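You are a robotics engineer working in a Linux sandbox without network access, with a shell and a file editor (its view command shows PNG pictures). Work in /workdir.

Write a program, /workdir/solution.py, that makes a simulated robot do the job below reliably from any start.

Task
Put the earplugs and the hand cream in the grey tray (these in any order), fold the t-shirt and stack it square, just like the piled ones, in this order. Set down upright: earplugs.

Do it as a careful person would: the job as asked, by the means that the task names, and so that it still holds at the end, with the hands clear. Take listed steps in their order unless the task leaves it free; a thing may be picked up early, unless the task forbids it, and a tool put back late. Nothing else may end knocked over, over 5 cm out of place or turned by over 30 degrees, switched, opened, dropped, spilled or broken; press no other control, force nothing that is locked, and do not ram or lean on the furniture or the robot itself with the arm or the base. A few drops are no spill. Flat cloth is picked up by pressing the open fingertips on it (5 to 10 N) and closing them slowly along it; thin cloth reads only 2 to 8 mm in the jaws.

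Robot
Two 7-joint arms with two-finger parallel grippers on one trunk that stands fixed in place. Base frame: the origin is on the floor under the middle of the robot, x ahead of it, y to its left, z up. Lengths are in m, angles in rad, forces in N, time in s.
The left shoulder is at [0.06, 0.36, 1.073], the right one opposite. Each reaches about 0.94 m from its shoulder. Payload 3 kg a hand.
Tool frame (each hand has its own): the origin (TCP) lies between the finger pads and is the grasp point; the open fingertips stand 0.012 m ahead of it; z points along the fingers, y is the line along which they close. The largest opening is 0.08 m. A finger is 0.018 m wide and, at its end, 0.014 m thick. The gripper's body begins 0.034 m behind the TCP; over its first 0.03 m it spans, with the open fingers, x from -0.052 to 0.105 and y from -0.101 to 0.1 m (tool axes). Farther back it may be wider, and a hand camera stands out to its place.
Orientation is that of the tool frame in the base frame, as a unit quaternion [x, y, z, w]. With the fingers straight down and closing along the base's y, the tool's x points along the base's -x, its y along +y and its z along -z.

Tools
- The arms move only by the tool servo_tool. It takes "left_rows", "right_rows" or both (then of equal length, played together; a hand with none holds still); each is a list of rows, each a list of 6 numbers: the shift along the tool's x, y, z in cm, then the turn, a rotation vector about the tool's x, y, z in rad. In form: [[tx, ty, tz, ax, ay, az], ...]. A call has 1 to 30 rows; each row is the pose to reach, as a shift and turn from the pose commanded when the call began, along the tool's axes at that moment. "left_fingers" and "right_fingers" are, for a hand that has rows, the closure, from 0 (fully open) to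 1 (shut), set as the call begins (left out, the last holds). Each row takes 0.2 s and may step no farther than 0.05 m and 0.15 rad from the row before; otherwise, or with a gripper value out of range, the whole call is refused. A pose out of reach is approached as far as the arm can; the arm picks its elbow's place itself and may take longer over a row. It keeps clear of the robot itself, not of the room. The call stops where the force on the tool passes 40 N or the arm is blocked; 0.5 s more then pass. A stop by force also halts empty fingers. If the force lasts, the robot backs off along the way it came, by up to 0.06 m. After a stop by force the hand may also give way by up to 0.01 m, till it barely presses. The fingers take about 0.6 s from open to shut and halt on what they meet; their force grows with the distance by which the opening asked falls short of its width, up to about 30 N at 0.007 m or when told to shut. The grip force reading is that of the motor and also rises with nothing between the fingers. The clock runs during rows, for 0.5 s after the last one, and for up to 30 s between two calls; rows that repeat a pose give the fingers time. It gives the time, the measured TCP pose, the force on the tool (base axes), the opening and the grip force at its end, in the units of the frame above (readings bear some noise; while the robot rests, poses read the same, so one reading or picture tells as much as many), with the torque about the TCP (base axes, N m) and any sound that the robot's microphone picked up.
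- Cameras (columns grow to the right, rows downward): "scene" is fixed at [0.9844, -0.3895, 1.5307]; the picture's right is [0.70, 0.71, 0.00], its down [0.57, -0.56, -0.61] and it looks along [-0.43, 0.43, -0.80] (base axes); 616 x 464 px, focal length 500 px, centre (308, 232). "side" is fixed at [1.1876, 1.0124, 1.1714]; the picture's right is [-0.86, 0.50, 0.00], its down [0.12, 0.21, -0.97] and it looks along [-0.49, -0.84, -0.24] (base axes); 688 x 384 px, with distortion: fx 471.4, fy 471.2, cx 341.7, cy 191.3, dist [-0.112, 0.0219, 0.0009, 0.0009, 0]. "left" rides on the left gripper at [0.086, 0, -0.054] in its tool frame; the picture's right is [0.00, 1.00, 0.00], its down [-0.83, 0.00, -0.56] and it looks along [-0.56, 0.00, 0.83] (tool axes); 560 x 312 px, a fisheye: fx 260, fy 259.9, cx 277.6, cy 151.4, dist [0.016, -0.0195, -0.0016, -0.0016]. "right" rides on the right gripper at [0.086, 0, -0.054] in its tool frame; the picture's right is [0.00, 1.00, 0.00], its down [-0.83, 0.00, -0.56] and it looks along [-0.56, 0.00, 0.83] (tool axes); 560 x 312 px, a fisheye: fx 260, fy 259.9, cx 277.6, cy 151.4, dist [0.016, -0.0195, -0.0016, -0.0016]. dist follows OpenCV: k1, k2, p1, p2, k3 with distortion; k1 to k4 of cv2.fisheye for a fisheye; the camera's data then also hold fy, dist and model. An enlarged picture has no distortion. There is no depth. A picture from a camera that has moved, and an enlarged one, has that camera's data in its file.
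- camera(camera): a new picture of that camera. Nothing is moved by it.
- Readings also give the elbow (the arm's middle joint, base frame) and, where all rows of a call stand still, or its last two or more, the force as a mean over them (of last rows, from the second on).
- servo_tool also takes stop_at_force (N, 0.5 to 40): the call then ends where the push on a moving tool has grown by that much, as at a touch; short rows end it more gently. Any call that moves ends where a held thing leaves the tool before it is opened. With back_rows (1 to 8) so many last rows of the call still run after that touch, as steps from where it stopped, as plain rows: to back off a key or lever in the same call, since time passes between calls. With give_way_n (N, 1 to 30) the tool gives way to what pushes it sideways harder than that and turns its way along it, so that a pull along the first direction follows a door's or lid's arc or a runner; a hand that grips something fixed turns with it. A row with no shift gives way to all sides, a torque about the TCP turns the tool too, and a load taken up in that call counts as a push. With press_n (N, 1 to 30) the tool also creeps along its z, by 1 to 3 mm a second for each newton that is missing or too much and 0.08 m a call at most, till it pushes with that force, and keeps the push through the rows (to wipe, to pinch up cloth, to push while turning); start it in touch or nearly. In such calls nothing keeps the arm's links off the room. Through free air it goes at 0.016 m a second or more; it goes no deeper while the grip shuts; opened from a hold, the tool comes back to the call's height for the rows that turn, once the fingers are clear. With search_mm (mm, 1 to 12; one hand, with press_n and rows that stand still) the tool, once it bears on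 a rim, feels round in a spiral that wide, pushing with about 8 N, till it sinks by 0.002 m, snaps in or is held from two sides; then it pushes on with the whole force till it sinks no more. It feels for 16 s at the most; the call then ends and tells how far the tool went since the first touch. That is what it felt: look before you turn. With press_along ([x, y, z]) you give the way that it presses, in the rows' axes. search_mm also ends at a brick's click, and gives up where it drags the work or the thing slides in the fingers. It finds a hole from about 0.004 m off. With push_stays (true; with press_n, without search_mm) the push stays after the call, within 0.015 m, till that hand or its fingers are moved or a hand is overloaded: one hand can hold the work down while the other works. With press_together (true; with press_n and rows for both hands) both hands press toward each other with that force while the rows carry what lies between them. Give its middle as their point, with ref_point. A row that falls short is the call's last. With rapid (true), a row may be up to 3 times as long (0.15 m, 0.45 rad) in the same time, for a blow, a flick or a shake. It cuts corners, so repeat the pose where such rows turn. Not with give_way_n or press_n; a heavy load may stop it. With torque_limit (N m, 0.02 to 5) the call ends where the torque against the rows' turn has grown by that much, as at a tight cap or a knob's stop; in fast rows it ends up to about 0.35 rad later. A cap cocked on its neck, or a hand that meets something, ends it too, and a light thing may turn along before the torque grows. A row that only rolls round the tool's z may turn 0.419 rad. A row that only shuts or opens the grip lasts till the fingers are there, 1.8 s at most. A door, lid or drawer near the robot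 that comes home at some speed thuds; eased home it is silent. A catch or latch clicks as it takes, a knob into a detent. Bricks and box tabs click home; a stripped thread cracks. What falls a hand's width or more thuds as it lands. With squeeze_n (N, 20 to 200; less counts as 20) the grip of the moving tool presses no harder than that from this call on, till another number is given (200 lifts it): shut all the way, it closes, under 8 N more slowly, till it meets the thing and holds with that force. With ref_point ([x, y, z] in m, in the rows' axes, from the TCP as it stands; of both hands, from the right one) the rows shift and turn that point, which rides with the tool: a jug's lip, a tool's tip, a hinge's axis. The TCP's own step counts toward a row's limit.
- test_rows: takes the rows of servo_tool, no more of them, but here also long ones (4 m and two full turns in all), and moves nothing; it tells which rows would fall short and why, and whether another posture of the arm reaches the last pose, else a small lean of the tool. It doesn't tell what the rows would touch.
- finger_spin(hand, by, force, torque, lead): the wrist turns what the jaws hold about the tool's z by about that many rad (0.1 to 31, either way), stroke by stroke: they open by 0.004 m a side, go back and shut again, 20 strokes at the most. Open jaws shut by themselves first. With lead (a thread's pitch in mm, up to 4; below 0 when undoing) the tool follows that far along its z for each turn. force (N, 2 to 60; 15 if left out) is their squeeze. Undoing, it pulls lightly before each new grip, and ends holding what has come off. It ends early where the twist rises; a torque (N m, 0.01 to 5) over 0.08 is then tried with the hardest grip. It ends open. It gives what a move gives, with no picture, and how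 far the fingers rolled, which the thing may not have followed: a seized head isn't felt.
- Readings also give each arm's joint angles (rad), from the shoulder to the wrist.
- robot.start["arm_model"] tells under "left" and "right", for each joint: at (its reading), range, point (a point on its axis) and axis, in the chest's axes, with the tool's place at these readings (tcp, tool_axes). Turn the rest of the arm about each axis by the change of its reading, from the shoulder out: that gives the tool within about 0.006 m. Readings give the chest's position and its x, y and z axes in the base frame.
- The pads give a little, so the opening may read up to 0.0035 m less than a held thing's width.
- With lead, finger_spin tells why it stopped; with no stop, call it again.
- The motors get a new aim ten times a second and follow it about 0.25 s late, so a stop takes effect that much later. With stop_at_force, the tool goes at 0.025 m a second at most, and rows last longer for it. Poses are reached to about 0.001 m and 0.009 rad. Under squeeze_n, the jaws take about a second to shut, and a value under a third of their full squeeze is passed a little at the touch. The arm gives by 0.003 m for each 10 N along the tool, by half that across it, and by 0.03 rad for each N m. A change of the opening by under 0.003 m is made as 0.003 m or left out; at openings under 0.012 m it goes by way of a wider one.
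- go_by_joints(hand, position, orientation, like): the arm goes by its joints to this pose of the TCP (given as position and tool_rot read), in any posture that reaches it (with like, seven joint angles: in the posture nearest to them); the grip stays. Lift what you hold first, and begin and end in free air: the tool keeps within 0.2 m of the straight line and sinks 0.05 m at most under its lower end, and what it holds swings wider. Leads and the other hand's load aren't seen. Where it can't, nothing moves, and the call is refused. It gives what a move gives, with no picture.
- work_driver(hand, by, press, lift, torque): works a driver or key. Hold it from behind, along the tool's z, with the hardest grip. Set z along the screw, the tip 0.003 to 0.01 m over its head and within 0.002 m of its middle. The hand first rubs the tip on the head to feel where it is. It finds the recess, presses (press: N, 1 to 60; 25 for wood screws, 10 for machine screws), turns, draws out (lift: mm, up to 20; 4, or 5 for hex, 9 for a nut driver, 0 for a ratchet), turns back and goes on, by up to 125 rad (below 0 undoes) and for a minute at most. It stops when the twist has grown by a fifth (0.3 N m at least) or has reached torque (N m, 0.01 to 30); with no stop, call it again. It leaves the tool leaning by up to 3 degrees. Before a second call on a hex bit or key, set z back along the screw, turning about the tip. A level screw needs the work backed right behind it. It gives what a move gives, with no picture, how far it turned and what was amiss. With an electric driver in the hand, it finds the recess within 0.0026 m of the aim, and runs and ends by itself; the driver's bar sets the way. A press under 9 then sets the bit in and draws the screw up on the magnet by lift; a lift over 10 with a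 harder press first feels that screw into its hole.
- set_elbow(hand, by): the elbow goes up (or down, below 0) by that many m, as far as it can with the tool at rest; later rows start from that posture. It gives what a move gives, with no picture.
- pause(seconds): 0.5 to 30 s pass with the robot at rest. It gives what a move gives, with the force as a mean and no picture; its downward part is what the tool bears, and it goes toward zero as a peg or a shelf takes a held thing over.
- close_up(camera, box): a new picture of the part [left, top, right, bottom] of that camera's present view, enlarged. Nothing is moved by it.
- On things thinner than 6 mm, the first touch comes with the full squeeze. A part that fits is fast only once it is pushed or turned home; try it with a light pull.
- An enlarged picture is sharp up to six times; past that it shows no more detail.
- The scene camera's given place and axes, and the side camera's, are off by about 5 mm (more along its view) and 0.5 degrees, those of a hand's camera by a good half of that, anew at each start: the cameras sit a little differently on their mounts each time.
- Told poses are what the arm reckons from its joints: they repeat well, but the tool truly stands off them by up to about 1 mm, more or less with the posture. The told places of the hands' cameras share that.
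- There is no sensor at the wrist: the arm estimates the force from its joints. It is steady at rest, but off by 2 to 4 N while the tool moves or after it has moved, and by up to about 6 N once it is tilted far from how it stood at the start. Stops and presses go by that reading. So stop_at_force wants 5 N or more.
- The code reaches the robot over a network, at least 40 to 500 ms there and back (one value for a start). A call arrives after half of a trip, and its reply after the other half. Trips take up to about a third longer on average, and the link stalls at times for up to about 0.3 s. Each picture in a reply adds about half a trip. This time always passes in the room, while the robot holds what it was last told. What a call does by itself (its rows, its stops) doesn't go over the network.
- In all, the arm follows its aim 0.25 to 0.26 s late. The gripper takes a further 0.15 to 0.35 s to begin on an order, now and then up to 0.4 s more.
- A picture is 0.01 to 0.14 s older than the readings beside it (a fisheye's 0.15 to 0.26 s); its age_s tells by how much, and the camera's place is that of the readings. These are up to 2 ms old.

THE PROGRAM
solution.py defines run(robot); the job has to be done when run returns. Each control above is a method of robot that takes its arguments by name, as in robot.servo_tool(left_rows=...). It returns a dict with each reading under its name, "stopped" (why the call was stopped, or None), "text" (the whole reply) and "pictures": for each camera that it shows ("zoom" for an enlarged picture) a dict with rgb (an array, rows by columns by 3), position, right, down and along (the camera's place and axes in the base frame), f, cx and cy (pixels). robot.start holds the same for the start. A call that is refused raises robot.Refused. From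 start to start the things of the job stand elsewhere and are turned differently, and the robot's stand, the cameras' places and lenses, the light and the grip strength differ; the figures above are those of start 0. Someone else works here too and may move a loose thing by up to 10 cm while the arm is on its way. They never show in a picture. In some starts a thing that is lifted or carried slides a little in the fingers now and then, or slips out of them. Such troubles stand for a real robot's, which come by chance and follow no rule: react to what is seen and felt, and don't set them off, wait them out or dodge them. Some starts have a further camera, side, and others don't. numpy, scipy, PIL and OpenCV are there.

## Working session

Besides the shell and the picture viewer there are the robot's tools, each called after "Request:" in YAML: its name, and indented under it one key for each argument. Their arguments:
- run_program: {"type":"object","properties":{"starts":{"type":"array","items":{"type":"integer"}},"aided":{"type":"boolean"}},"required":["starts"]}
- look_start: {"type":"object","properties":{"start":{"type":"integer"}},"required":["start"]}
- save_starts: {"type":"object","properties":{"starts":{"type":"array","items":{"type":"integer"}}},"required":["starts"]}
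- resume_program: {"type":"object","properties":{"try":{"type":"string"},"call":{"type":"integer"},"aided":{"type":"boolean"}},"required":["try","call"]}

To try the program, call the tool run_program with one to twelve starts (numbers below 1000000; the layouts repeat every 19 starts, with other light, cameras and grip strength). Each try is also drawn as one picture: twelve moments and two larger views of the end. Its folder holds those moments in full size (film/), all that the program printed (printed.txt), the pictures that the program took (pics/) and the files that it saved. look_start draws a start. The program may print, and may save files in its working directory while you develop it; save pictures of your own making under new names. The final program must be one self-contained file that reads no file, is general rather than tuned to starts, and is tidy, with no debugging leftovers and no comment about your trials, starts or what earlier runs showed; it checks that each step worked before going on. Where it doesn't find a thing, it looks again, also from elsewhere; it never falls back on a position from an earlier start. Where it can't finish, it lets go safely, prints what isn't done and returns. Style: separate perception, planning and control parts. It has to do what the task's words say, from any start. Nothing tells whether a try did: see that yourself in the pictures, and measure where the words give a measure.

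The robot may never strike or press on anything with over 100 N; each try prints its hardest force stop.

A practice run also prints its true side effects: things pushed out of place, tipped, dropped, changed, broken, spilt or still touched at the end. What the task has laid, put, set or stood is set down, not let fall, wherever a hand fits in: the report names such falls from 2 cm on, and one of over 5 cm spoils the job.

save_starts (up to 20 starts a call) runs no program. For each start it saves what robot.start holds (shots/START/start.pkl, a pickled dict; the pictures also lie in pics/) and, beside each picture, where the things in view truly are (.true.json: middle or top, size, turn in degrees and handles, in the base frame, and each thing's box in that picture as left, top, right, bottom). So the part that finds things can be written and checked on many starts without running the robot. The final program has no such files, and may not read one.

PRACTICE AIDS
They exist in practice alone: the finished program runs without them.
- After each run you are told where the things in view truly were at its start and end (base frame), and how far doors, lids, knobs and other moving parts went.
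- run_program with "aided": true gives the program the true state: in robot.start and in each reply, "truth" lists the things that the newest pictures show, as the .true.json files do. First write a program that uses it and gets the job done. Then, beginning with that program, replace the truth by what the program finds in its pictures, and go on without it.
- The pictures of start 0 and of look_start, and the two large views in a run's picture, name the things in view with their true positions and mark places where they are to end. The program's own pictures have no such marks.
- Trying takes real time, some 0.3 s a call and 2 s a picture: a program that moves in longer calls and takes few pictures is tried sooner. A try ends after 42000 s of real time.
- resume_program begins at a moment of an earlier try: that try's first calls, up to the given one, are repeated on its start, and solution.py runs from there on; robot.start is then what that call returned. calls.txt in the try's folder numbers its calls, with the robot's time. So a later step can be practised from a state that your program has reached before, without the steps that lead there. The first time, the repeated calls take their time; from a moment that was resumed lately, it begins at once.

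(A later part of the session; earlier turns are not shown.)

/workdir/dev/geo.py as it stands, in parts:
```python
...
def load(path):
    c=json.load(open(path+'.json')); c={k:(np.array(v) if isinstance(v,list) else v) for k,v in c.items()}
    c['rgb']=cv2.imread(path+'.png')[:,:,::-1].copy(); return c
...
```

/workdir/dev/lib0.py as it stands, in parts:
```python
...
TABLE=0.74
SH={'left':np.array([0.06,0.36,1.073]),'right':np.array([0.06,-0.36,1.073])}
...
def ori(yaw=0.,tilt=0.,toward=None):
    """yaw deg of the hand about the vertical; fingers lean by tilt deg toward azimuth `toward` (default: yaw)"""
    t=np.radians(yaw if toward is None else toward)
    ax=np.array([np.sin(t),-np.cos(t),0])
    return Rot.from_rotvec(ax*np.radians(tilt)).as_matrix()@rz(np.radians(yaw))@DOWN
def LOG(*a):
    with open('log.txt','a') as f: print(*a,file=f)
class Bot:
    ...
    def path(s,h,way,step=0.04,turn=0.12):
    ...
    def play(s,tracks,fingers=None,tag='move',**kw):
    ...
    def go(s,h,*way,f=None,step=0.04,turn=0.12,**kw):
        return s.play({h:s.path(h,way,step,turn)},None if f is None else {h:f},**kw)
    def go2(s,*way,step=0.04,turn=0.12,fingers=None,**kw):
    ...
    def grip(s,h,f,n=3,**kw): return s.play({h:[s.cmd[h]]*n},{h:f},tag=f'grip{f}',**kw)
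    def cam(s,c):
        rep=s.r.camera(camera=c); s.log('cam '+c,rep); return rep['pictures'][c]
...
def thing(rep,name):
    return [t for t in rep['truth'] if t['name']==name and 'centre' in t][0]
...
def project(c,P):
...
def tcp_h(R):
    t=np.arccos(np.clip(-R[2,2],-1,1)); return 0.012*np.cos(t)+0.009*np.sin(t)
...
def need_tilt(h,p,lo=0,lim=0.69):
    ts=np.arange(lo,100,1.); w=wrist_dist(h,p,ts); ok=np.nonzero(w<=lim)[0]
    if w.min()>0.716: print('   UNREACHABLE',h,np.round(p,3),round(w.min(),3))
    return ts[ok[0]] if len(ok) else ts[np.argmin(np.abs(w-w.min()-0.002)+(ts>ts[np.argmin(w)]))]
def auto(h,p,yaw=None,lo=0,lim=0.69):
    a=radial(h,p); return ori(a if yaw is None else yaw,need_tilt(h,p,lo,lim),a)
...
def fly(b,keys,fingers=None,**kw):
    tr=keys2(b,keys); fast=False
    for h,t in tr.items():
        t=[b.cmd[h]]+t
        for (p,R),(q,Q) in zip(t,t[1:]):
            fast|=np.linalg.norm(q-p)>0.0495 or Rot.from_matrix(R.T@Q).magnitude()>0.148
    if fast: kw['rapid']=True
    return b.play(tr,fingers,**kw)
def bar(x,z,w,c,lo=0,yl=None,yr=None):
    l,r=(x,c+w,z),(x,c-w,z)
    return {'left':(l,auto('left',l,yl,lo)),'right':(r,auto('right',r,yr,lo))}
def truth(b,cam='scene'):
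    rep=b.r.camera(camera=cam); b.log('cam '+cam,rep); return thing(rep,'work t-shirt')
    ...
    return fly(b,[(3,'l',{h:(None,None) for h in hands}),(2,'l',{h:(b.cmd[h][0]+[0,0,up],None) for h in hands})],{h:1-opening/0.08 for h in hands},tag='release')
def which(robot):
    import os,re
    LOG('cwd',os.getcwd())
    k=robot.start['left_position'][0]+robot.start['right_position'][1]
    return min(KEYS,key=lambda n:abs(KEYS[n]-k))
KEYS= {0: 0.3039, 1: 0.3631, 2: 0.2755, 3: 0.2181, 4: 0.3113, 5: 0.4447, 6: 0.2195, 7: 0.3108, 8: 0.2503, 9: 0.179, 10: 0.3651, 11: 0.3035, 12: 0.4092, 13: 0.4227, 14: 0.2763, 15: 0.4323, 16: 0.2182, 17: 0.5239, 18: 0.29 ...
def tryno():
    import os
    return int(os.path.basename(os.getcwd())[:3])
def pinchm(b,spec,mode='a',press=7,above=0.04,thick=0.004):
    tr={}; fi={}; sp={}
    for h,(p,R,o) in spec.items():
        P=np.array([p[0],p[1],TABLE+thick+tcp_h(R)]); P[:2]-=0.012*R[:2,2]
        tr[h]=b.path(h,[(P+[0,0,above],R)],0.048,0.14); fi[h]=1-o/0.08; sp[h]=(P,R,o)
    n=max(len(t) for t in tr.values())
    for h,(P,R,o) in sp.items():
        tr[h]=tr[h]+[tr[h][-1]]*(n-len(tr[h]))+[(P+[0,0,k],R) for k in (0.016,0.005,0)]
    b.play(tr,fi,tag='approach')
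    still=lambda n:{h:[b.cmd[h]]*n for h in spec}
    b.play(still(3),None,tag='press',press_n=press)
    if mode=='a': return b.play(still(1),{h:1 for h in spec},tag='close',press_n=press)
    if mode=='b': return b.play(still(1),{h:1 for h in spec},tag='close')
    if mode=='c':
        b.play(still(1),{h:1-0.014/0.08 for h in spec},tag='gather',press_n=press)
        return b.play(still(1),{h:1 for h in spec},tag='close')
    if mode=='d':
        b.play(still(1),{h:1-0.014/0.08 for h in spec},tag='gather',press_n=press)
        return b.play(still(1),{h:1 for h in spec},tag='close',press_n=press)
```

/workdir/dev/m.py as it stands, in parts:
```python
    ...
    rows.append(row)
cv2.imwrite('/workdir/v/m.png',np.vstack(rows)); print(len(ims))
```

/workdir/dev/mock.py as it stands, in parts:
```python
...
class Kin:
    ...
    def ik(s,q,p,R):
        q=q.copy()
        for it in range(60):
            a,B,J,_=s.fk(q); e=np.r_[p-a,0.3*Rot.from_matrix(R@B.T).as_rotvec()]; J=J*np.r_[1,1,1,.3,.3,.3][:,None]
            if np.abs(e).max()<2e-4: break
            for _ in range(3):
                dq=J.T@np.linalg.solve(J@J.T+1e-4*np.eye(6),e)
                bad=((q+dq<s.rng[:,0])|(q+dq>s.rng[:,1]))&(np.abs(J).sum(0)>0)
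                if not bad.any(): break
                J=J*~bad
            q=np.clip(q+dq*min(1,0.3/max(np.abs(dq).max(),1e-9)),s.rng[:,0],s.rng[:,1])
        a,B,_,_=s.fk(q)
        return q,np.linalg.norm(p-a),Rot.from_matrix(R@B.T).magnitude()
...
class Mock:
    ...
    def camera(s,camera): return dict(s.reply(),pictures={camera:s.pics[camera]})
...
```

View /workdir/v/o.png

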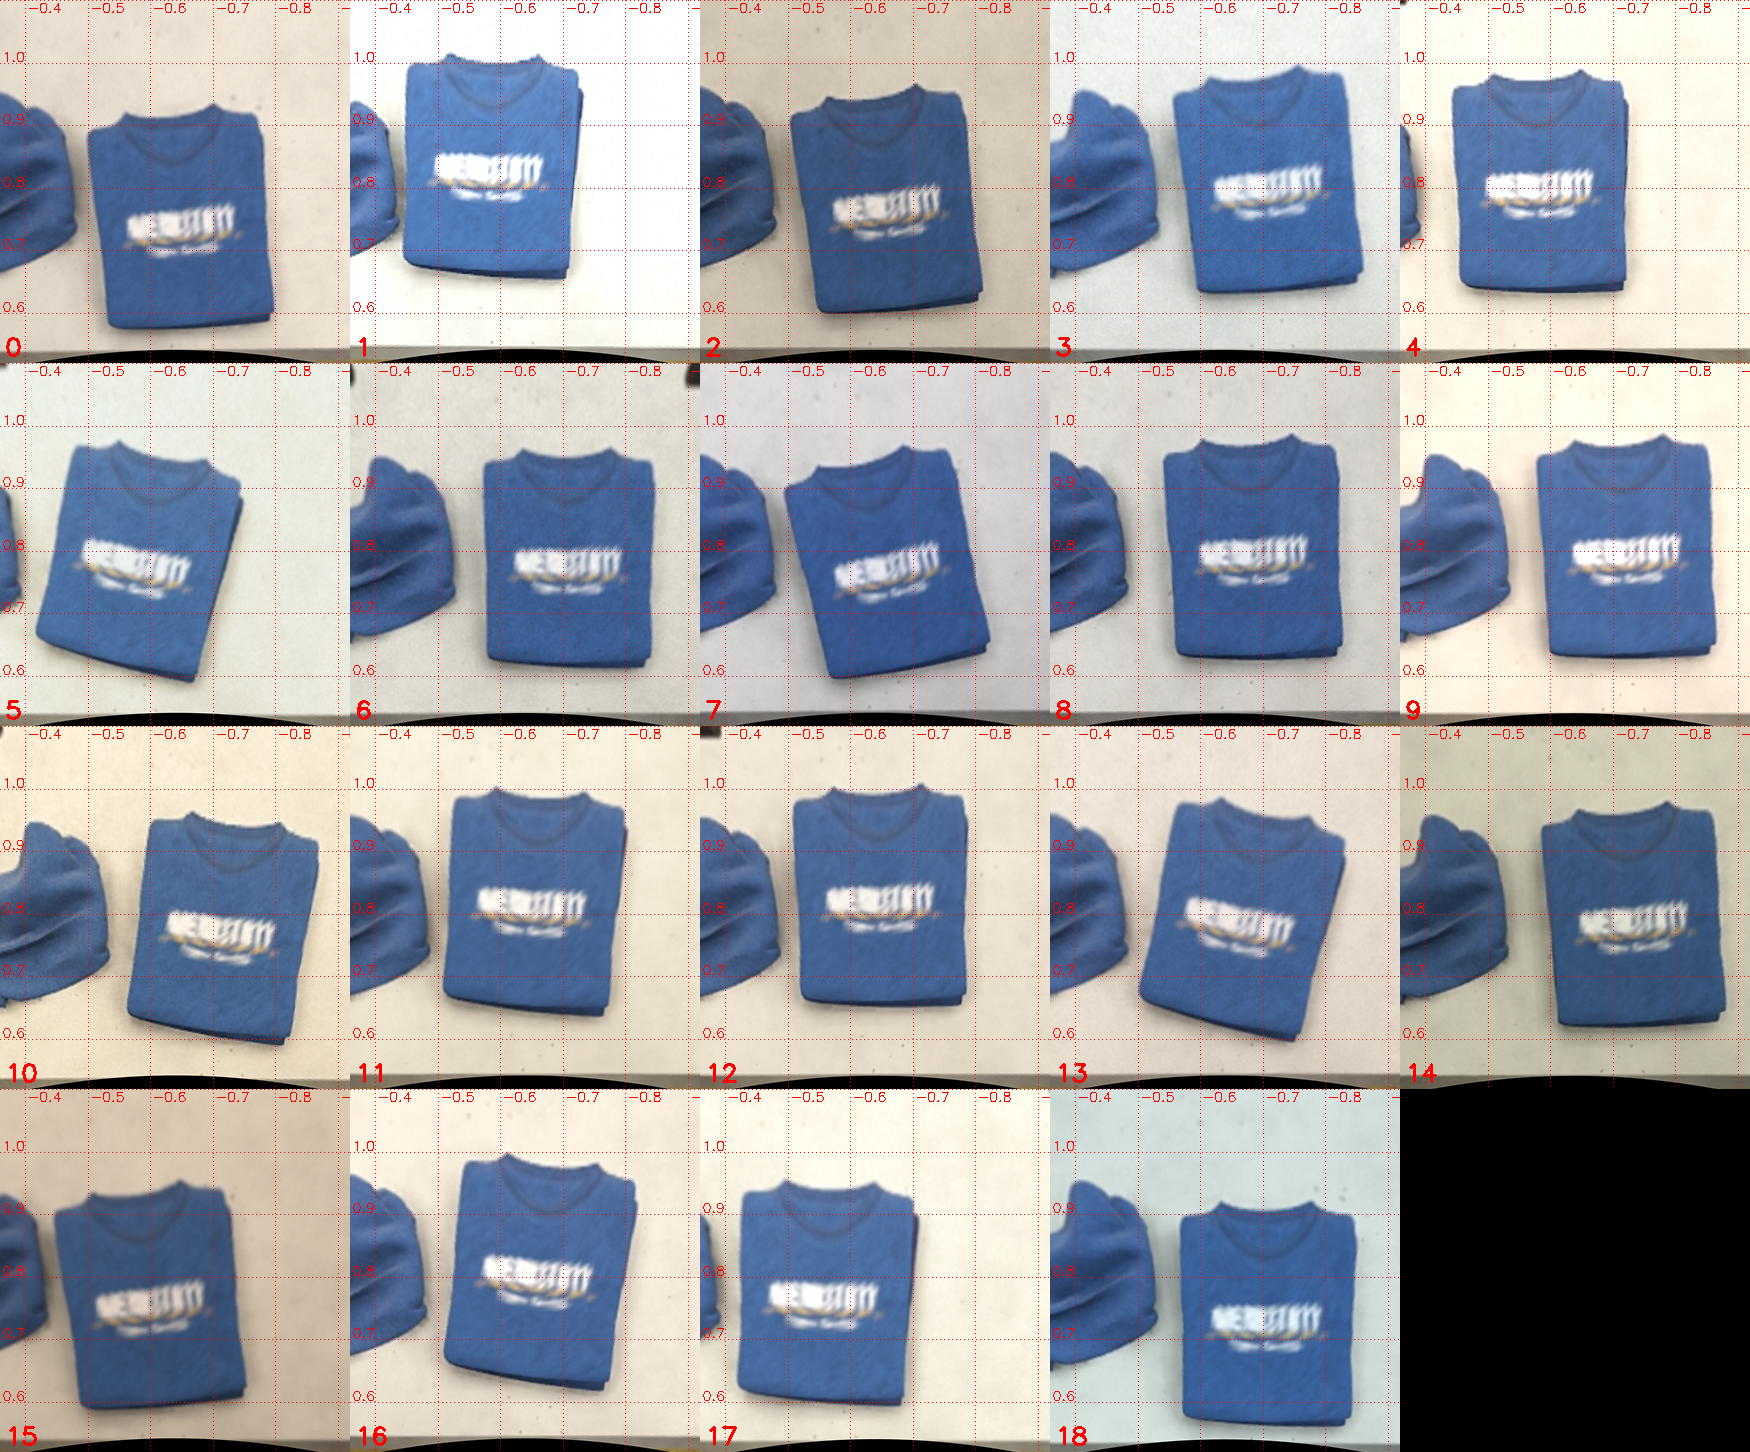

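```bash
cd /workdir; grep -A1 -E '^\[(13|16|17|19)\]' runs/010_start3/log.txt | grep 'T hem' | cut -c1-150
python3 - <<'E'
import re
s=open('dev/lib0.py').read()
s=s[:s.index('def which(robot)')]+s[s.index('def tryno'):s.index('def pinchm')]
s+='''def startno():
    import os
    return int(os.getcwd().split('start')[-1]) if 'start' in os.getcwd() else int(os.environ.get('ST',3))
RES=0.002; X1=1.25; Y1=0.65
GX,GY=np.meshgrid(np.arange(X1,0.45,-RES),np.arange(Y1,-1.0,-RES),indexing='ij')
def topview(c,z):
    P=np.stack([GX,GY,GX*0+z],-1); uv=project(c,P).astype(np.float32); h,w=c['rgb'].shape[:2]
    ok=(uv[...,0]>1)&(uv[...,0]<w-2)&(uv[...,1]>1)&(uv[...,1]<h-2)&((P-c['position'])@c['along']>0.05)
    return cv2.remap(np.ascontiguousarray(c['rgb']),uv[...,0],uv[...,1],cv2.INTER_LINEAR).astype(np.float32),ok
def bluemask(c,z):
    im,ok=topview(c,z); t=ok&(GX>0.56)&(GX<1.1); v=im[t]; v=v[v.sum(1)>np.percentile(v.sum(1),60)]; w=np.median(v,0)
    n=(im+3)/w; m=((n[...,2]>1.45*n[...,0])&ok&(GX>0.535)).astype(np.uint8)
    return cv2.morphologyEx(m,cv2.MORPH_OPEN,np.ones((3,3),np.uint8))
def outlines(m):
    cs=cv2.findContours(m,cv2.RETR_EXTERNAL,cv2.CHAIN_APPROX_NONE)[0]
    return [np.c_[X1-c[:,0,1]*RES,Y1-c[:,0,0]*RES] for c in sorted(cs,key=cv2.contourArea,reverse=True) if cv2.contourArea(c)*RES**2>0.01]
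def rect(P,az0):
    (cx,cy),(w,h),a=cv2.minAreaRect(P.astype(np.float32)); a=(a-az0+45)%90-45+az0
    u=np.array([np.cos(np.radians(a)),np.sin(np.radians(a))]); v=np.array([-u[1],u[0]])
    return np.array([cx,cy]),a,np.ptp(P@u),np.ptp(P@v)
def unit(a): return np.array([np.cos(np.radians(a)),np.sin(np.radians(a))])
def pinchn(b,spec,press=7,above=0.04,thick=0.004,floor=TABLE):
    tr={}; fi={}; sp={}
    for h,(p,R,o) in spec.items():
        P=np.array([p[0],p[1],floor+thick+tcp_h(R)]); P[:2]-=0.012*R[:2,2]
        tr[h]=b.path(h,[(P+[0,0,above],R)],0.048,0.14); fi[h]=1-o/0.08; sp[h]=(P,R,o)
    n=max(len(t) for t in tr.values())
    for h,(P,R,o) in sp.items():
        tr[h]=tr[h]+[tr[h][-1]]*(n-len(tr[h]))+[(P+[0,0,k],R) for k in (0.016,0.005,0)]
    b.play(tr,fi,tag='approach')
    still=lambda n:{h:[b.cmd[h]]*n for h in spec}
    r=b.play(still(3),None,tag='press',press_n=press)
    if min(r[h+'_ft_force'][2] for h in spec)<3.5: b.play(still(3),None,tag='press',press_n=press)
    r=b.play(still(1),{h:1 for h in spec},tag='close',press_n=press)
    weak=[h for h in spec if r[h+'_grip_force']<14]
    if weak and startno()%2: r=b.play({h:[b.cmd[h]] for h in weak},{h:1 for h in weak},tag='reclose')
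    return r
def jars(b):
    b.go2((((0.58,0.12,1.1),ori(0)),((0.62,-0.64,1.2),ori(0))),step=0.048,fingers={'left':0,'right':0})
    pile=[rect(P,0) for P in outlines(bluemask(b.cam('right'),0.775))]; pile=min(pile,key=lambda r:r[0][1]); LOG('pile',pile)
    s=b.r.camera(camera='left'); sy=thing(s,'work t-shirt')['centre'][1]
    tr=thing(s,'grey tray'); c=np.array(tr['centre']); a=(tr['yaw']+180)%180-90; ax=np.r_[unit(a),0]
    for name,off,yaw,zg,w in(('hand cream',0.03,a+90 if a<0 else a-90,0.762,0.052),('earplugs',-0.042,a,0.778,0.045)):
        p=np.array(thing(s,name)['centre']); R=ori(yaw)
        b.go('left',((p[0],p[1],0.88),R),f=0,step=0.048)
        for k in range(3):
            try: q=np.array(thing(b.r.camera(camera='left'),name)['centre'])
            except IndexError: q=np.array(thing(b.r.camera(camera='scene'),name)['centre'])
            moved=np.linalg.norm(q-p)>0.004; p=q
            if moved: LOG('moved',name,q); b.go('left',((p[0],p[1],0.88),R))
            else: break
        b.go('left',((p[0],p[1],zg+0.035),R)); b.go('left',((p[0],p[1],zg),R),stop_at_force=8,step=0.01)
        b.grip('left',1-(w-0.005)/0.08,n=1)
        q=c+ax*off
        b.go('left',((p[0],p[1],0.85),R),((q[0],q[1],0.85),R),((q[0],q[1],zg+0.012),R))
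        b.go('left',((q[0],q[1],zg),R),stop_at_force=5,step=0.005)
        b.grip('left',1-(w+0.01)/0.08,n=1)
        b.go('left',((q[0],q[1],0.88),R))
    return pile,sy,c[1]-0.05*np.cos(np.radians(a))-0.085*abs(np.sin(np.radians(a)))
def tilted(h,p,yaw,lo=0,lim=0.70): return (p,auto(h,p,yaw,lo,lim))
'''
open('dev/lib0.py','w').write(s)
E
cat > dev/e12.py <<'E'
def run(robot):
    b=Bot(robot); V=[3,0,4,1,6,5].index(startno())
    pile,sy,ty=jars(b); d=sy+0.291
    py=pile[0][1]+0.135+0.17*abs(np.sin(np.radians(pile[1]))); cw=(py+ty)/2; LOG('gap',py,ty)
    # cuffs
    b.play({'left':b.path('left',[((0.55,0.1+d,0.95),ori(-32,12))],0.048)},{'left':0.5})
    pinchn(b,{'right':((0.672,-0.328+d),ori(-12,0),0.04)},thick=0.008,above=0.06)
    b.go('right',((0.68,-0.38+d,0.85),ori(-12,30,toward=80)),step=0.048)
    pinchn(b,{'left':((0.622,-0.232+d),ori(-32,12),0.04)})
    c=min(cw-0.02,-0.15)
    b.go2((((0.62,-0.12+d,1.0),ori(-35,30)),((0.66,-0.42+d,1.0),ori(10,30))),
          (((0.62,c+0.26,1.25),ori(-25,45)),((0.62,c-0.26,1.25),ori(0,45))),
          (((0.56,c+0.35,1.40),ori(-20,55)),((0.56,c-0.35,1.40),ori(-5,55))),step=0.048)
    b.cam('scene')
    w=0.35; zt=(1.03,1.0,1.06)[V%3]
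    fly(b,[(3,'l',bar(0.49,1.33,w,c,45)),(5,'l',bar(0.49,1.10,w,c,30)),(8,'l',bar(0.82,0.96,w,c,30)),(3,'l',bar(0.86,zt,w,c,40)),(6,'l',bar(0.85,0.80,0.30,c,25))])
    fly(b,[(1,'l',{h:(None,None) for h in SH}),(2,'l',{h:(b.cmd[h][0]+[0,0,0.09],None) for h in SH}),(6,'s',{'left':((0.56,c+0.2,1.1),ori(0,0)),'right':((0.56,c-0.2,1.1),ori(0,0))})],{'left':0,'right':0})
    b.cam('right'); t=truth(b,'left')
    # hem
    K=sorted([np.array(k[:2]) for k in t['own_corners'][:2]],key=lambda k:-k[1]); u=(K[0]-K[1])/np.linalg.norm(K[0]-K[1]); n=np.array([u[1],-u[0]]); a=np.degrees(np.arctan2(n[1],n[0]))
    L=K[0]-u*0.10+n*0.012; R=K[1]+u*(0.025 if V<4 else 0.10)+n*0.012
    pinchn(b,{'left':(L,ori(a,0),0.04),'right':(R,ori(a,0),0.04)})
    w=np.linalg.norm(L-R)/2-0.012; c2=c+0.13-w
    B=lambda x,z,lo:bar(x,z,w,c2,lo,0,0)
    fly(b,[(6,'i',B(0.68,1.1,20)),(6,'o',B(0.66,1.47,50)),(2,'l',B(0.66,1.47,50))])
    b.cam('scene')
    fly(b,[(4,'s',B(0.80,1.44,55)),(5,'l',B(0.56,1.12,30)),(6,'o',B(0.42,1.02,10))] if V%2 else [(2,'s',B(0.60,1.45,50)),(3,'s',B(0.80,1.42,55)),(3,'l',B(0.62,1.15,30)),(7,'o',B(0.42,1.02,10))])
    b.cam('scene')
    fly(b,[(1,'l',{'right':(None,None)}),(2,'l',{'right':(b.cmd['right'][0]+[0,-0.03,0.06],None)}),(6,'s',{'right':((0.70,c-0.05,1.1),ori(0,0))})],{'right':0})
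    t=truth(b,'right'); N=np.array(t['neck'][:2]); S=N+[-0.022,0.13]
    tl=need_tilt('right',[*S,0.756],0,0.70); pinchn(b,{'right':(S,ori(0,tl*1.15),0.04)})
    # side hang
    w=0.292; c=cw+0.005
    B=lambda x,z,lo=0:bar(x,z,w,c,lo,-90,-90)
    fly(b,[(6,'i',{'left':tilted('left',(0.45,c+0.2,1.2),-35),'right':tilted('right',(0.8,c-0.1,1.1),-35)}),(7,'o',B(0.76,1.33,30)),(3,'s',B(0.82,1.29,30))])
    b.cam('scene'); b.cam('left')
    zr=(1.01,0.99,1.03)[V%3]
    fly(b,[(12,'s',B(0.555,zr)),(12,'s',B(0.835,0.772))])
    b.cam('scene'); b.cam('left')
    fly(b,[(1,'l',{h:(None,None) for h in SH}),(2,'l',{h:(b.cmd[h][0]+[0,0,0.08],None) for h in SH})],{'left':0.6,'right':0.6})
    fly(b,[(9,'s',{'left':((0.5,0.3,1.1),ori(-30,0)),'right':((0.6,c,1.2),ori(0,0))})],{'left':0,'right':0})
    b.cam('scene'); m=bluemask(b.cam('right'),0.75); m[GY<py+0.005]=0
    cen,a,ln,wd=rect(outlines(m)[0],90); LOG('strip',cen,a,ln,wd)
    N=np.array(thing(b.last if 0 else b.r.camera(camera='right'),'work t-shirt')['neck'][:2]); u=unit(a); M=cen+u*((N-cen)@u+0.335)
    pinchn(b,{'right':(M,ori(a-90,0),(0.04,0.06)[V%2])},thick=0.012)
    pc,pa,pl,pw=pile; u=unit(pa); near=pc-u*pl/2
    P=lambda s,z,lo=0:{'right':tilted('right',(*(near+u*s),z),pa+90,lo)}
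    fly(b,[(12,'s',{'right':tilted('right',(*M,1.17),a-90)})])
    b.cam('scene')
    fly(b,[(14,'s',P(-0.02,1.2)),(3,'l',P(-0.02,1.2))])
    b.cam('scene')
    fly(b,[(3,'s',P(0.21,1.17,25)),(3,'l',P(0.12,0.96,25)),(5,'o',{'right':((*(near+u*0.0),0.81),ori(pa+90,30,pa))})])
    b.cam('scene')
    fly(b,[(1,'l',{'right':(None,None)}),(2,'l',{'right':(b.cmd['right'][0]+[-0.04,0,0.06],None)})],{'right':0.6})
    fly(b,[(12,'s',{'right':((0.62,pc[1],1.2),ori(0,0))})],{'right':0})
    b.cam('scene'); b.cam('right')
E
cat dev/lib0.py dev/e12.py > solution.py
cat > dev/dry.py <<'E'
import sys,json,glob,os; sys.path.insert(0,'/workdir/dev')
import mock,runpy,numpy as np,geo
os.chdir('/tmp'); open('log.txt','w')
for st in map(int,sys.argv[1:]):
    tr=[]; os.environ['ST']=str(st)
    for f in glob.glob(f'/workdir/shots/{st}/pics/*.true.json'): tr+=json.load(open(f))['things']
    for t in tr:
        if 'neck' in t: c=min(t['centre'][1]+0.04,-0.15); t['own_corners']=[[0.59,c+0.23,0.74],[0.59,c-0.23,0.74]]+t['own_corners'][2:]; t['neck']=[0.84,c,0.74]
    m=mock.Mock(st,truth=tr); m.start['truth']=tr
    m.pics=dict(m.pics,right=geo.load(sorted(glob.glob(f'/workdir/runs/01[67]_start{st}/pics/*_right.png'))[1][:-4]))
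    try: runpy.run_path('/workdir/solution.py')['run'](m)
    except Exception as e:
        import traceback; print(traceback.format_exc()[-400:])
    print(st,'t',round(m.t,1))
E
python3 dev/dry.py 3 4; grep -E 'pile|gap|strip' /tmp/log.txt
```

```text
      T hem 0.758,-0.438,0.742 0.780,-0.432,0.741 cuff 0.596,-0.231,0.741 0.687,-0.324,0.746 neck 0.854,-0.038,0.746 top 0.814 open 0.32
      T hem 0.758,-0.439,0.742 0.780,-0.432,0.742 cuff 0.594,-0.250,0.741 0.684,-0.330,0.742 neck 0.839,-0.042,0.746 top 0.815 open 0.32
      T hem 0.755,-0.441,0.741 0.780,-0.432,0.741 cuff 0.594,-0.250,0.741 0.691,-0.357,0.829 neck 0.811,-0.059,0.747 top 0.85 open 0.31
      T hem 0.755,-0.441,0.741 0.780,-0.432,0.741 cuff 0.594,-0.250,0.741 0.692,-0.357,0.829 neck 0.811,-0.059,0.747 top 0.85 open 0.31
MOCK call 24: close: row 11 0.073
MOCK call 25: close: row 3 0.073
MOCK call 26: close: row 3 0.073
MOCK call 27: close: row 1 0.073
MOCK call 28: close: row 5 0.089
MOCK call 35: right fast: row 7 dq=[-0.09 -0.34 -0.01 -0.05  0.49  0.06 -0.33]
   UNREACHABLE left [ 0.8   -0.116  1.42 ] 0.718
MOCK call 36: right fast: row 6 dq=[-0.79 -0.31  0.56  0.44  0.45 -0.14 -0.22]
MOCK call 36: left short: row 5 [ 0.8   -0.116  1.42 ] by 0.004 0.001 q=[ 0.57  0.86  0.    0.55 -0.    0.3   0.57]
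MOCK call 36: left fast: row 6 dq=[-0.21 -0.38  0.31  0.72 -0.37  0.    0.27]
MOCK call 37: right fast: row 7 dq=[ 0.21 -0.44 -0.23 -0.27  0.43  0.05 -0.25]
MOCK call 43: right limit: row 24 q=[-2.86 -1.39  2.21  0.99  1.07  1.07  1.02]
MOCK call 44: right limit: row 3 q=[-2.81 -1.26  2.16  1.06  1.03  1.15  1.01]
MOCK call 51: right short: row 17 [ 0.614 -0.73   1.2  ] by 0.036 0.102 q=[-2.79 -0.66  1.8   1.28  0.64  1.6  -2.62]
MOCK call 52: right short: row 3 [ 0.843 -0.706  1.17 ] by 0.067 0.124 q=[-2.79 -1.03  1.8   1.11  1.25  1.02 -2.58]
MOCK call 52: right limit: row 11 q=[-2.82 -1.16  2.04  1.82  1.85  1.05 -3.3 ]
MOCK call 53: right limit: row 1 q=[-2.82 -1.16  2.04  1.82  1.85  1.05 -3.3 ]
MOCK call 54: right limit: row 12 q=[-2.85 -0.95  1.49  1.21  1.    1.84 -1.02]
3 t 114.8
MOCK call 24: close: row 11 0.073
MOCK call 25: close: row 3 0.073
MOCK call 26: close: row 3 0.073
MOCK call 27: close: row 1 0.073
MOCK call 28: close: row 5 0.089
MOCK call 36: left fast: row 6 dq=[-0.09 -0.24  0.06  0.46  0.08  0.02  0.03]
MOCK call 46: right short: row 13 [0.684 0.153 0.764] by 0.008 0.002 q=[ 0.69  1.42  0.    0.53 -0.    1.19  0.4 ]
MOCK call 47: right short: row 3 [0.684 0.153 0.764] by 0.008 0.002 q=[ 0.69  1.42  0.    0.53 -0.    1.19  0.4 ]
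MOCK call 48: right short: row 3 [0.684 0.153 0.764] by 0.008 0.002 q=[ 0.69  1.42  0.    0.53 -0.    1.19  0.4 ]
MOCK call 49: right short: row 1 [0.684 0.153 0.764] by 0.008 0.002 q=[ 0.69  1.42  0.    0.53 -0.    1.19  0.4 ]
MOCK call 50: right short: row 1 [0.684 0.153 0.771] by 0.006 0.004 q=[ 0.69  1.39  0.    0.58 -0.    1.16  0.4 ]
MOCK call 50: close: row 10 0.087
4 t 115.8
pile (array([ 0.80989575, -0.70901108]), 6.0090203285217285, np.float64(0.3532064612046313), np.float64(0.2758444175766358))
gap -0.5562146221073824 0.10386048131272013
strip [ 0.76772344 -0.27366817] 105.17290878295898 0.5226153134097207 0.33518181061867725
pile (array([ 0.8089999 , -0.58399999]), 0.0, np.float64(0.35), np.float64(0.276))
gap -0.44899999141693114 0.27831865344182355
strip [ 0.76488864 -0.12262109] 106.38954544067383 0.5251679577365801 0.33408494040171655
```

```bash
cd /workdir; python3 - <<'E'
s=open('dev/mock.py').read()
s=s.replace("            if np.abs(e).max()<2e-4: break\n","            if np.abs(e).max()<2e-4 and it>5: break\n            if it<5:\n                nv=np.linalg.svd(J)[2][-1]; mid=s.rng.mean(1); g=(q-mid)/(s.rng[:,1]-s.rng[:,0])**2*np.r_[3,1,8,1,1,1,1]; q=q-nv*np.clip(nv@g,-0.02,0.02)\n")
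open('dev/mock.py','w').write(s)
s=open('dev/e12.py').read()
s=s.replace("B(0.80,1.44,55)","B(0.77,1.42,55)").replace("(3,'s',B(0.80,1.42,55)),(3,'l',B(0.62,1.15,30))","(3,'s',B(0.77,1.41,55)),(4,'l',B(0.62,1.15,35))")
open('dev/e12.py','w').write(s)
E
cat dev/lib0.py dev/e12.py > solution.py;  python3 dev/dry.py 3 0 1 | grep -v close
```

```text
3 t 115.0
MOCK call 54: right fast: row 5 dq=[ 0.07 -0.06 -0.08 -0.05 -0.27  0.12  0.46]
0 t 115.6
MOCK call 46: right short: row 14 [0.687 0.155 0.764] by 0.011 0.003 q=[ 0.69  1.49  0.    0.41 -0.    1.24  0.42]
MOCK call 47: right short: row 3 [0.687 0.155 0.764] by 0.011 0.003 q=[ 0.69  1.49  0.    0.41 -0.    1.24  0.42]
MOCK call 48: right short: row 3 [0.687 0.155 0.764] by 0.011 0.003 q=[ 0.69  1.49  0.    0.41 -0.    1.24  0.42]
MOCK call 49: right short: row 1 [0.687 0.155 0.764] by 0.011 0.003 q=[ 0.69  1.49  0.    0.41 -0.    1.24  0.42]
MOCK call 50: right short: row 12 [0.687 0.155 1.17 ] by 0.011 0.024 q=[ 0.56  1.2   1.59  0.19 -1.55  1.57  0.5 ]
MOCK call 51: right short: row 17 [ 0.638 -0.581  1.2  ] by 0.056 0.134 q=[-0.5   1.03  1.7   0.19 -1.56  2.26 -1.81]
MOCK call 52: right short: row 11 [ 0.658 -0.582  0.81 ] by 0.183 0.370 q=[-0.51  1.68  1.42  0.19 -1.28  1.3  -1.86]
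MOCK call 53: right short: row 3 [ 0.618 -0.582  0.87 ] by 0.203 0.474 q=[-0.56  1.58  1.6   0.19 -1.41  1.55 -1.86]
MOCK call 54: right short: row 12 [ 0.62  -0.587  1.2  ] by 0.064 0.153 q=[-0.52  1.02  1.7   0.19 -1.56  2.29 -0.29]
1 t 114.8
```

Request:
run_program:
  starts: [3,0,4,1,6,5]
  aided: true

```text
start 3: the program ran to its end; ended at 126 s after 73 calls; force stops 0; side effects: none; picture: runs/018_start3/film.png
truly, at the start (base frame, m): earplugs middle [0.603, -0.047, 0.763], turned -114.0 degrees; grey tray top [0.799, 0.187, 0.744], turned -117.0 degrees; hand cream middle [0.71, 0.01, 0.755], turned 18.0 degrees; work t-shirt middle [0.79, -0.291, 0.757], its own corners (two of the hem, then the upper outer ends) [[0.758, -0.438, 0.742], [0.78, -0.432, 0.741], [0.596, -0.231, 0.741], [0.687, -0.324, 0.746]], the middle of its top edge [0.854, -0.038, 0.746], 32% lying open; grey tray middle [0.799, 0.187, 0.752], turned -117.0 degrees
truly, at the end (base frame, m): earplugs middle [0.762, 0.206, 0.767], turned -114.0 degrees; grey tray top [0.799, 0.187, 0.744], turned -117.0 degrees; hand cream middle [0.826, 0.174, 0.759], turned 18.0 degrees; work t-shirt middle [0.801, -0.722, 0.816], its own corners (two of the hem, then the upper outer ends) [[0.786, -0.822, 0.781], [0.796, -0.734, 0.817], [0.873, -0.734, 0.802], [0.737, -0.796, 0.78]], the middle of its top edge [0.848, -0.746, 0.787], 15% lying open

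start 0: the program crashed; ended at 81 s after 39 calls; force stops 0; side effects: work tee is still touched; picture: runs/018_start0/film.png
truly, at the start (base frame, m): earplugs middle [0.654, -0.022, 0.763], turned -98.0 degrees; grey tray top [0.703, 0.239, 0.744], turned -80.0 degrees; hand cream middle [0.748, 0.084, 0.755], turned -23.0 degrees; work t-shirt middle [0.79, -0.241, 0.757], its own corners (two of the hem, then the upper outer ends) [[0.758, -0.388, 0.742], [0.78, -0.382, 0.741], [0.596, -0.181, 0.741], [0.687, -0.274, 0.746]], the middle of its top edge [0.854, 0.012, 0.746], 32% lying open; grey tray middle [0.703, 0.239, 0.752], turned -80.0 degrees
truly, at the end (base frame, m): earplugs middle [0.662, 0.232, 0.767], turned -98.0 degrees; grey tray top [0.703, 0.239, 0.744], turned -80.0 degrees; hand cream middle [0.733, 0.244, 0.759], turned -23.0 degrees; work t-shirt middle [0.77, -0.206, 0.747], its own corners (two of the hem, then the upper outer ends) [[0.531, -0.449, 0.687], [0.52, -0.015, 0.668], [0.828, 0.13, 0.76], [0.853, -0.487, 0.764]], the middle of its top edge [0.933, -0.172, 0.742], 56% lying open; folded work t-shirt middle [0.768, -0.652, 0.749], turned -88.0 degrees; folded work t-shirt middle [0.764, -0.649, 0.769], turned -85.0 degrees; grey tray middle [0.703, 0.239, 0.752], turned -80.0 degrees
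Traceback (most recent call last):
  File "solution.py", line 244, in run
    pinchn(b,{'left':(L,ori(a,0),0.04),'right':(R,ori(a,0),0.04)})
    ~~~~~~^^^^^^^^^^^^^^^^^^^^^^^^^^^^^^^^^^^^^^^^^^^^^^^^^^^^^^^^
  File "solution.py", line 196, in pinchn
    r=b.play(still(1),{h:1 for h in spec},tag='close',press_n=press)
  File "solution.py", line 53, in play
    if e>0.03 and not rep['stopped']: raise RuntimeError('fell short')
                                      ^^^^^^^^^^^^^^^^^^^^^^^^^^^^^^^^
RuntimeError: fell short

start 4: the program ran to its end; ended at 149 s after 72 calls; force stops 0; side effects: none; picture: runs/018_start4/film.png
truly, at the start (base frame, m): earplugs middle [0.665, 0.151, 0.763], turned -108.0 degrees; grey tray top [0.677, 0.341, 0.744], turned -81.0 degrees; hand cream middle [0.786, 0.206, 0.755], turned -165.0 degrees; work t-shirt middle [0.79, -0.141, 0.757], its own corners (two of the hem, then the upper outer ends) [[0.758, -0.288, 0.742], [0.78, -0.282, 0.741], [0.596, -0.081, 0.741], [0.687, -0.174, 0.746]], the middle of its top edge [0.854, 0.112, 0.746], 32% lying open; grey tray middle [0.677, 0.341, 0.752], turned -81.0 degrees
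truly, at the end (base frame, m): earplugs middle [0.636, 0.334, 0.767], turned -108.0 degrees; grey tray top [0.677, 0.341, 0.744], turned -81.0 degrees; hand cream middle [0.707, 0.346, 0.759], turned -165.0 degrees; work t-shirt middle [0.69, -0.324, 0.772], its own corners (two of the hem, then the upper outer ends) [[0.595, -0.085, 0.742], [0.764, -0.225, 0.748], [0.713, -0.394, 0.762], [0.562, -0.341, 0.741]], the middle of its top edge [0.738, -0.368, 0.762], 19% lying open; grey tray middle [0.677, 0.341, 0.752], turned -81.0 degrees

start 1: the program ran to its end; ended at 133 s after 74 calls; force stops 0; side effects: none; picture: runs/018_start1/film.png
truly, at the start (base frame, m): earplugs middle [0.695, 0.133, 0.763], turned 73.0 degrees; grey tray top [0.749, 0.291, 0.744], turned -111.0 degrees; hand cream middle [0.826, 0.143, 0.755], turned -92.0 degrees; work t-shirt middle [0.79, -0.191, 0.757], its own corners (two of the hem, then the upper outer ends) [[0.758, -0.338, 0.742], [0.78, -0.332, 0.741], [0.596, -0.131, 0.741], [0.687, -0.224, 0.746]], the middle of its top edge [0.854, 0.062, 0.746], 32% lying open; grey tray middle [0.749, 0.291, 0.752], turned -111.0 degrees
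truly, at the end (base frame, m): earplugs middle [0.71, 0.307, 0.767], turned 73.0 degrees; grey tray top [0.749, 0.291, 0.744], turned -111.0 degrees; hand cream middle [0.777, 0.28, 0.759], turned -92.0 degrees; work t-shirt middle [0.822, -0.59, 0.804], its own corners (two of the hem, then the upper outer ends) [[0.92, -0.583, 0.782], [0.874, -0.532, 0.784], [1.023, -0.614, 0.808], [0.872, -0.55, 0.783]], the middle of its top edge [0.991, -0.663, 0.789], 18% lying open; grey tray middle [0.749, 0.291, 0.752], turned -111.0 degrees

start 6: the program crashed; ended at 80 s after 39 calls; force stops 0; side effects: work tee is still touched; picture: runs/018_start6/film.png
truly, at the start (base frame, m): earplugs middle [0.629, -0.076, 0.763], turned 23.0 degrees; grey tray top [0.709, 0.187, 0.744], turned -104.0 degrees; hand cream middle [0.687, 0.001, 0.755], turned 177.0 degrees; work t-shirt middle [0.79, -0.291, 0.757], its own corners (two of the hem, then the upper outer ends) [[0.758, -0.438, 0.742], [0.78, -0.432, 0.741], [0.596, -0.231, 0.741], [0.687, -0.324, 0.746]], the middle of its top edge [0.854, -0.038, 0.746], 32% lying open; grey tray middle [0.709, 0.187, 0.752], turned -104.0 degrees
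truly, at the end (base frame, m): earplugs middle [0.669, 0.197, 0.767], turned 23.0 degrees; grey tray top [0.709, 0.187, 0.744], turned -104.0 degrees; hand cream middle [0.738, 0.18, 0.759], turned 177.0 degrees; work t-shirt middle [0.768, -0.264, 0.746], its own corners (two of the hem, then the upper outer ends) [[0.528, -0.502, 0.687], [0.519, -0.061, 0.684], [0.837, 0.038, 0.741], [0.83, -0.553, 0.744]], the middle of its top edge [0.941, -0.243, 0.742], 57% lying open; grey tray middle [0.709, 0.187, 0.752], turned -104.0 degrees; folded work t-shirt middle [0.812, -0.722, 0.749], turned -93.0 degrees; folded work t-shirt middle [0.806, -0.716, 0.769], turned -90.0 degrees
Traceback (most recent call last):
  File "solution.py", line 244, in run
    pinchn(b,{'left':(L,ori(a,0),0.04),'right':(R,ori(a,0),0.04)})
    ~~~~~~^^^^^^^^^^^^^^^^^^^^^^^^^^^^^^^^^^^^^^^^^^^^^^^^^^^^^^^^
  File "solution.py", line 196, in pinchn
    r=b.play(still(1),{h:1 for h in spec},tag='close',press_n=press)
  File "solution.py", line 53, in play
    if e>0.03 and not rep['stopped']: raise RuntimeError('fell short')
                                      ^^^^^^^^^^^^^^^^^^^^^^^^^^^^^^^^
RuntimeError: fell short

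start 5: the program crashed; ended at 3 s after 3 calls; force stops 0; side effects: none; picture: runs/018_start5/film.png
truly, at the start (base frame, m): earplugs middle [0.615, 0.191, 0.763], turned -97.0 degrees; grey tray top [0.741, 0.364, 0.744], turned -64.0 degrees; hand cream middle [0.7, 0.216, 0.755], turned -97.0 degrees; work t-shirt middle [0.79, -0.141, 0.757], its own corners (two of the hem, then the upper outer ends) [[0.758, -0.288, 0.742], [0.78, -0.282, 0.741], [0.596, -0.081, 0.741], [0.687, -0.174, 0.746]], the middle of its top edge [0.854, 0.112, 0.746], 32% lying open; grey tray middle [0.741, 0.364, 0.752], turned -64.0 degrees
truly, at the end (base frame, m): earplugs middle [0.615, 0.191, 0.763], turned -97.0 degrees; grey tray top [0.741, 0.364, 0.744], turned -64.0 degrees; hand cream middle [0.7, 0.216, 0.755], turned -97.0 degrees; work t-shirt middle [0.79, -0.141, 0.757], its own corners (two of the hem, then the upper outer ends) [[0.758, -0.288, 0.742], [0.78, -0.282, 0.741], [0.596, -0.081, 0.741], [0.687, -0.174, 0.746]], the middle of its top edge [0.854, 0.112, 0.746], 32% lying open
Traceback (most recent call last):
  File "solution.py", line 225, in run
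    pile,sy,ty=jars(b); d=sy+0.291
               ~~~~^^^
  File "solution.py", line 204, in jars
    tr=thing(s,'grey tray'); c=np.array(tr['centre']); a=(tr['yaw']+180)%180-90; ax=np.r_[unit(a),0]
  File "solution.py", line 76, in thing
    return [t for t in rep['truth'] if t['name']==name and 'centre' in t][0]
           ~~~~~~~~~~~~~~~~~~~~~~~~~~~~~~~~~~~~~~~~~~~~~~~~~~~~~~~~~~~~~~^^^
IndexError: list index out of range
```

```bash
cd /workdir; cat > dev/mm.py <<'E'
#!/usr/bin/env python3
# mm.py run starts(comma) glob [a:b] : one row per start
import sys,glob,cv2,numpy as np,os
W=int(os.environ.get('W',300)); rows=[]; C=int(os.environ.get('C',99))
for s in sys.argv[2].split(','):
    fs=[f for f in sorted(glob.glob(f'/workdir/runs/{sys.argv[1]}_start{s}/{sys.argv[3] if "/" in sys.argv[3] else "pics/*"+sys.argv[3]+"*"}.png')) if '/000_' not in f]
    if len(sys.argv)>4: fs=eval(f'fs[{sys.argv[4]}]') if ':' in sys.argv[4] else [fs[int(k)] for k in sys.argv[4].split(',') if int(k)<len(fs)]
    ims=[]
    for f in fs:
        i=cv2.imread(f); i=cv2.resize(i,(W,int(i.shape[0]*W/i.shape[1])),interpolation=cv2.INTER_AREA if i.shape[1]>W else cv2.INTER_CUBIC)
        for col,t in(((0,0,0),3),((0,255,255),1)): cv2.putText(i,s+':'+os.path.basename(f)[:-4],(4,14),0,0.5,col,t)
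        ims.append(i)
    rows+=[ims[k:k+C] for k in range(0,len(ims),C)]
n=max(map(len,rows)); out=[]
for r in rows:
    h=max(i.shape[0] for i in r); row=np.zeros((h,W*n,3),np.uint8)
    for j,i in enumerate(r): row[:i.shape[0],j*W:(j+1)*W]=i
    out.append(row)
cv2.imwrite('/workdir/v/m.png',np.vstack(out)); print(np.vstack(out).shape)
E
W=480 C=4 python3 dev/mm.py 018 3 scene; grep -v '^      T' runs/018_start3/log.txt | sed -n '20,200p' | grep -v -E 'cam |approach|press ' | cut -c1-140
```

```text
(1083, 1920, 3)
gap -0.5568765503896852 0.10386048131272013
[19] move t=32.5 w=54901 | l 0.551,0.099,0.949 F0,1,-1 o40.0 g0 | r 0.620,-0.640,1.200 F2,-0,0 o80.0 g0
[22] close t=38.2 w=54963 | l 0.550,0.099,0.949 F1,-0,-1 o40.0 g0 | r 0.673,-0.328,0.757 F1,1,6 o3.8 g35
[23] move t=39.8 w=54997 | l 0.551,0.099,0.949 F1,1,-0 o40.0 g0 | r 0.680,-0.380,0.847 F1,2,0 o3.8 g35
[26] close t=50.0 w=55165 | l 0.622,-0.232,0.756 F-0,3,7 o4.2 g10 | r 0.680,-0.380,0.847 F1,0,0 o3.8 g35
[27] reclose t=50.8 w=55174 | l 0.622,-0.232,0.756 F-0,2,7 o4.2 g10 | r 0.680,-0.380,0.847 F1,1,0 o3.8 g35
[28] move t=54.9 w=55244 | l 0.560,0.103,1.397 F0,-2,-4 o4.8 g11 | r 0.563,-0.593,1.399 F1,5,0 o3.8 g34
[30] move t=61.3 w=55352 | l 0.850,0.054,0.797 F-1,-1,-1 o4.2 g9 | r 0.850,-0.546,0.796 F0,0,1 o3.8 g35
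[31] move t=65.0 w=55381 | l 0.561,-0.046,1.096 F-0,-0,1 o80.0 g0 | r 0.561,-0.445,1.097 F1,0,0 o80.0 g0
[36] close t=74.4 w=55481 | l 0.540,-0.164,0.755 F-1,-1,7 o2.9 g10 | r 0.562,-0.501,0.754 F1,0,7 o3.8 g35
[37] reclose t=75.1 w=55489 | l 0.540,-0.164,0.755 F-1,-1,7 o2.9 g9 | r 0.562,-0.501,0.754 F1,0,7 o3.8 g35
[38] move t=78.5 w=55534 | l 0.664,-0.117,1.466 F2,3,-2 o2.6 g8 | r 0.662,-0.435,1.467 F0,1,-1 o3.8 g35
[40] move t=82.6 w=55583 | l 0.420,-0.116,1.017 F0,-0,-1 o2.6 g8 | r 0.421,-0.433,1.018 F0,0,1 o3.8 g36
[42] move t=85.8 w=55618 | l 0.421,-0.115,1.017 F-1,1,-1 o2.6 g9 | r 0.701,-0.298,1.098 F1,-1,1 o79.7 g0
[46] close t=92.3 w=55680 | l 0.421,-0.116,1.017 F0,1,-0 o2.6 g9 | r 0.854,-0.114,0.757 F-0,-1,8 o4.2 g35
[47] move t=96.1 w=55723 | l 0.823,0.071,1.285 F0,-0,-3 o2.6 g8 | r 0.820,-0.515,1.284 F0,2,-1 o3.8 g34
[50] move t=101.6 w=55785 | l 0.833,0.072,0.767 F-0,0,-0 o2.6 g8 | r 0.833,-0.513,0.765 F1,1,1 o3.8 g34
[53] move t=103.6 w=55805 | l 0.835,0.072,0.847 F0,1,-1 o31.7 g0 | r 0.833,-0.514,0.846 F0,-1,1 o31.7 g0
[54] move t=106.0 w=55809 | l 0.501,0.301,1.098 F1,-0,-0 o80.0 g0 | r 0.600,-0.223,1.195 F1,-1,-1 o80.0 g0
strip [ 0.74000001 -0.24000001] 90.0 0.62 0.248
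[59] close t=111.5 w=55839 | l 0.501,0.301,1.098 F-1,1,-1 o80.0 g0 | r 0.739,-0.222,0.757 F-1,1,6 o3.5 g35
[60] move t=114.5 w=55865 | l 0.502,0.301,1.098 F-1,-1,-1 o80.0 g0 | r 0.742,-0.224,1.167 F1,-0,-3 o3.5 g35
[62] move t=118.5 w=55896 | l 0.502,0.301,1.098 F-1,0,-0 o80.0 g0 | r 0.616,-0.729,1.197 F1,1,-2 o3.5 g35
[64] move t=121.4 w=55929 | l 0.501,0.300,1.098 F1,0,-1 o80.0 g0 | r 0.634,-0.727,0.807 F2,1,-0 o3.2 g35
[66] move t=123.1 w=55948 | l 0.501,0.300,1.098 F-0,-0,-0 o80.0 g0 | r 0.594,-0.726,0.867 F2,0,2 o32.3 g0
[67] move t=126.1 w=55955 | l 0.502,0.301,1.098 F-0,-1,0 o80.0 g0 | r 0.621,-0.709,1.197 F0,0,-0 o79.7 g0
```

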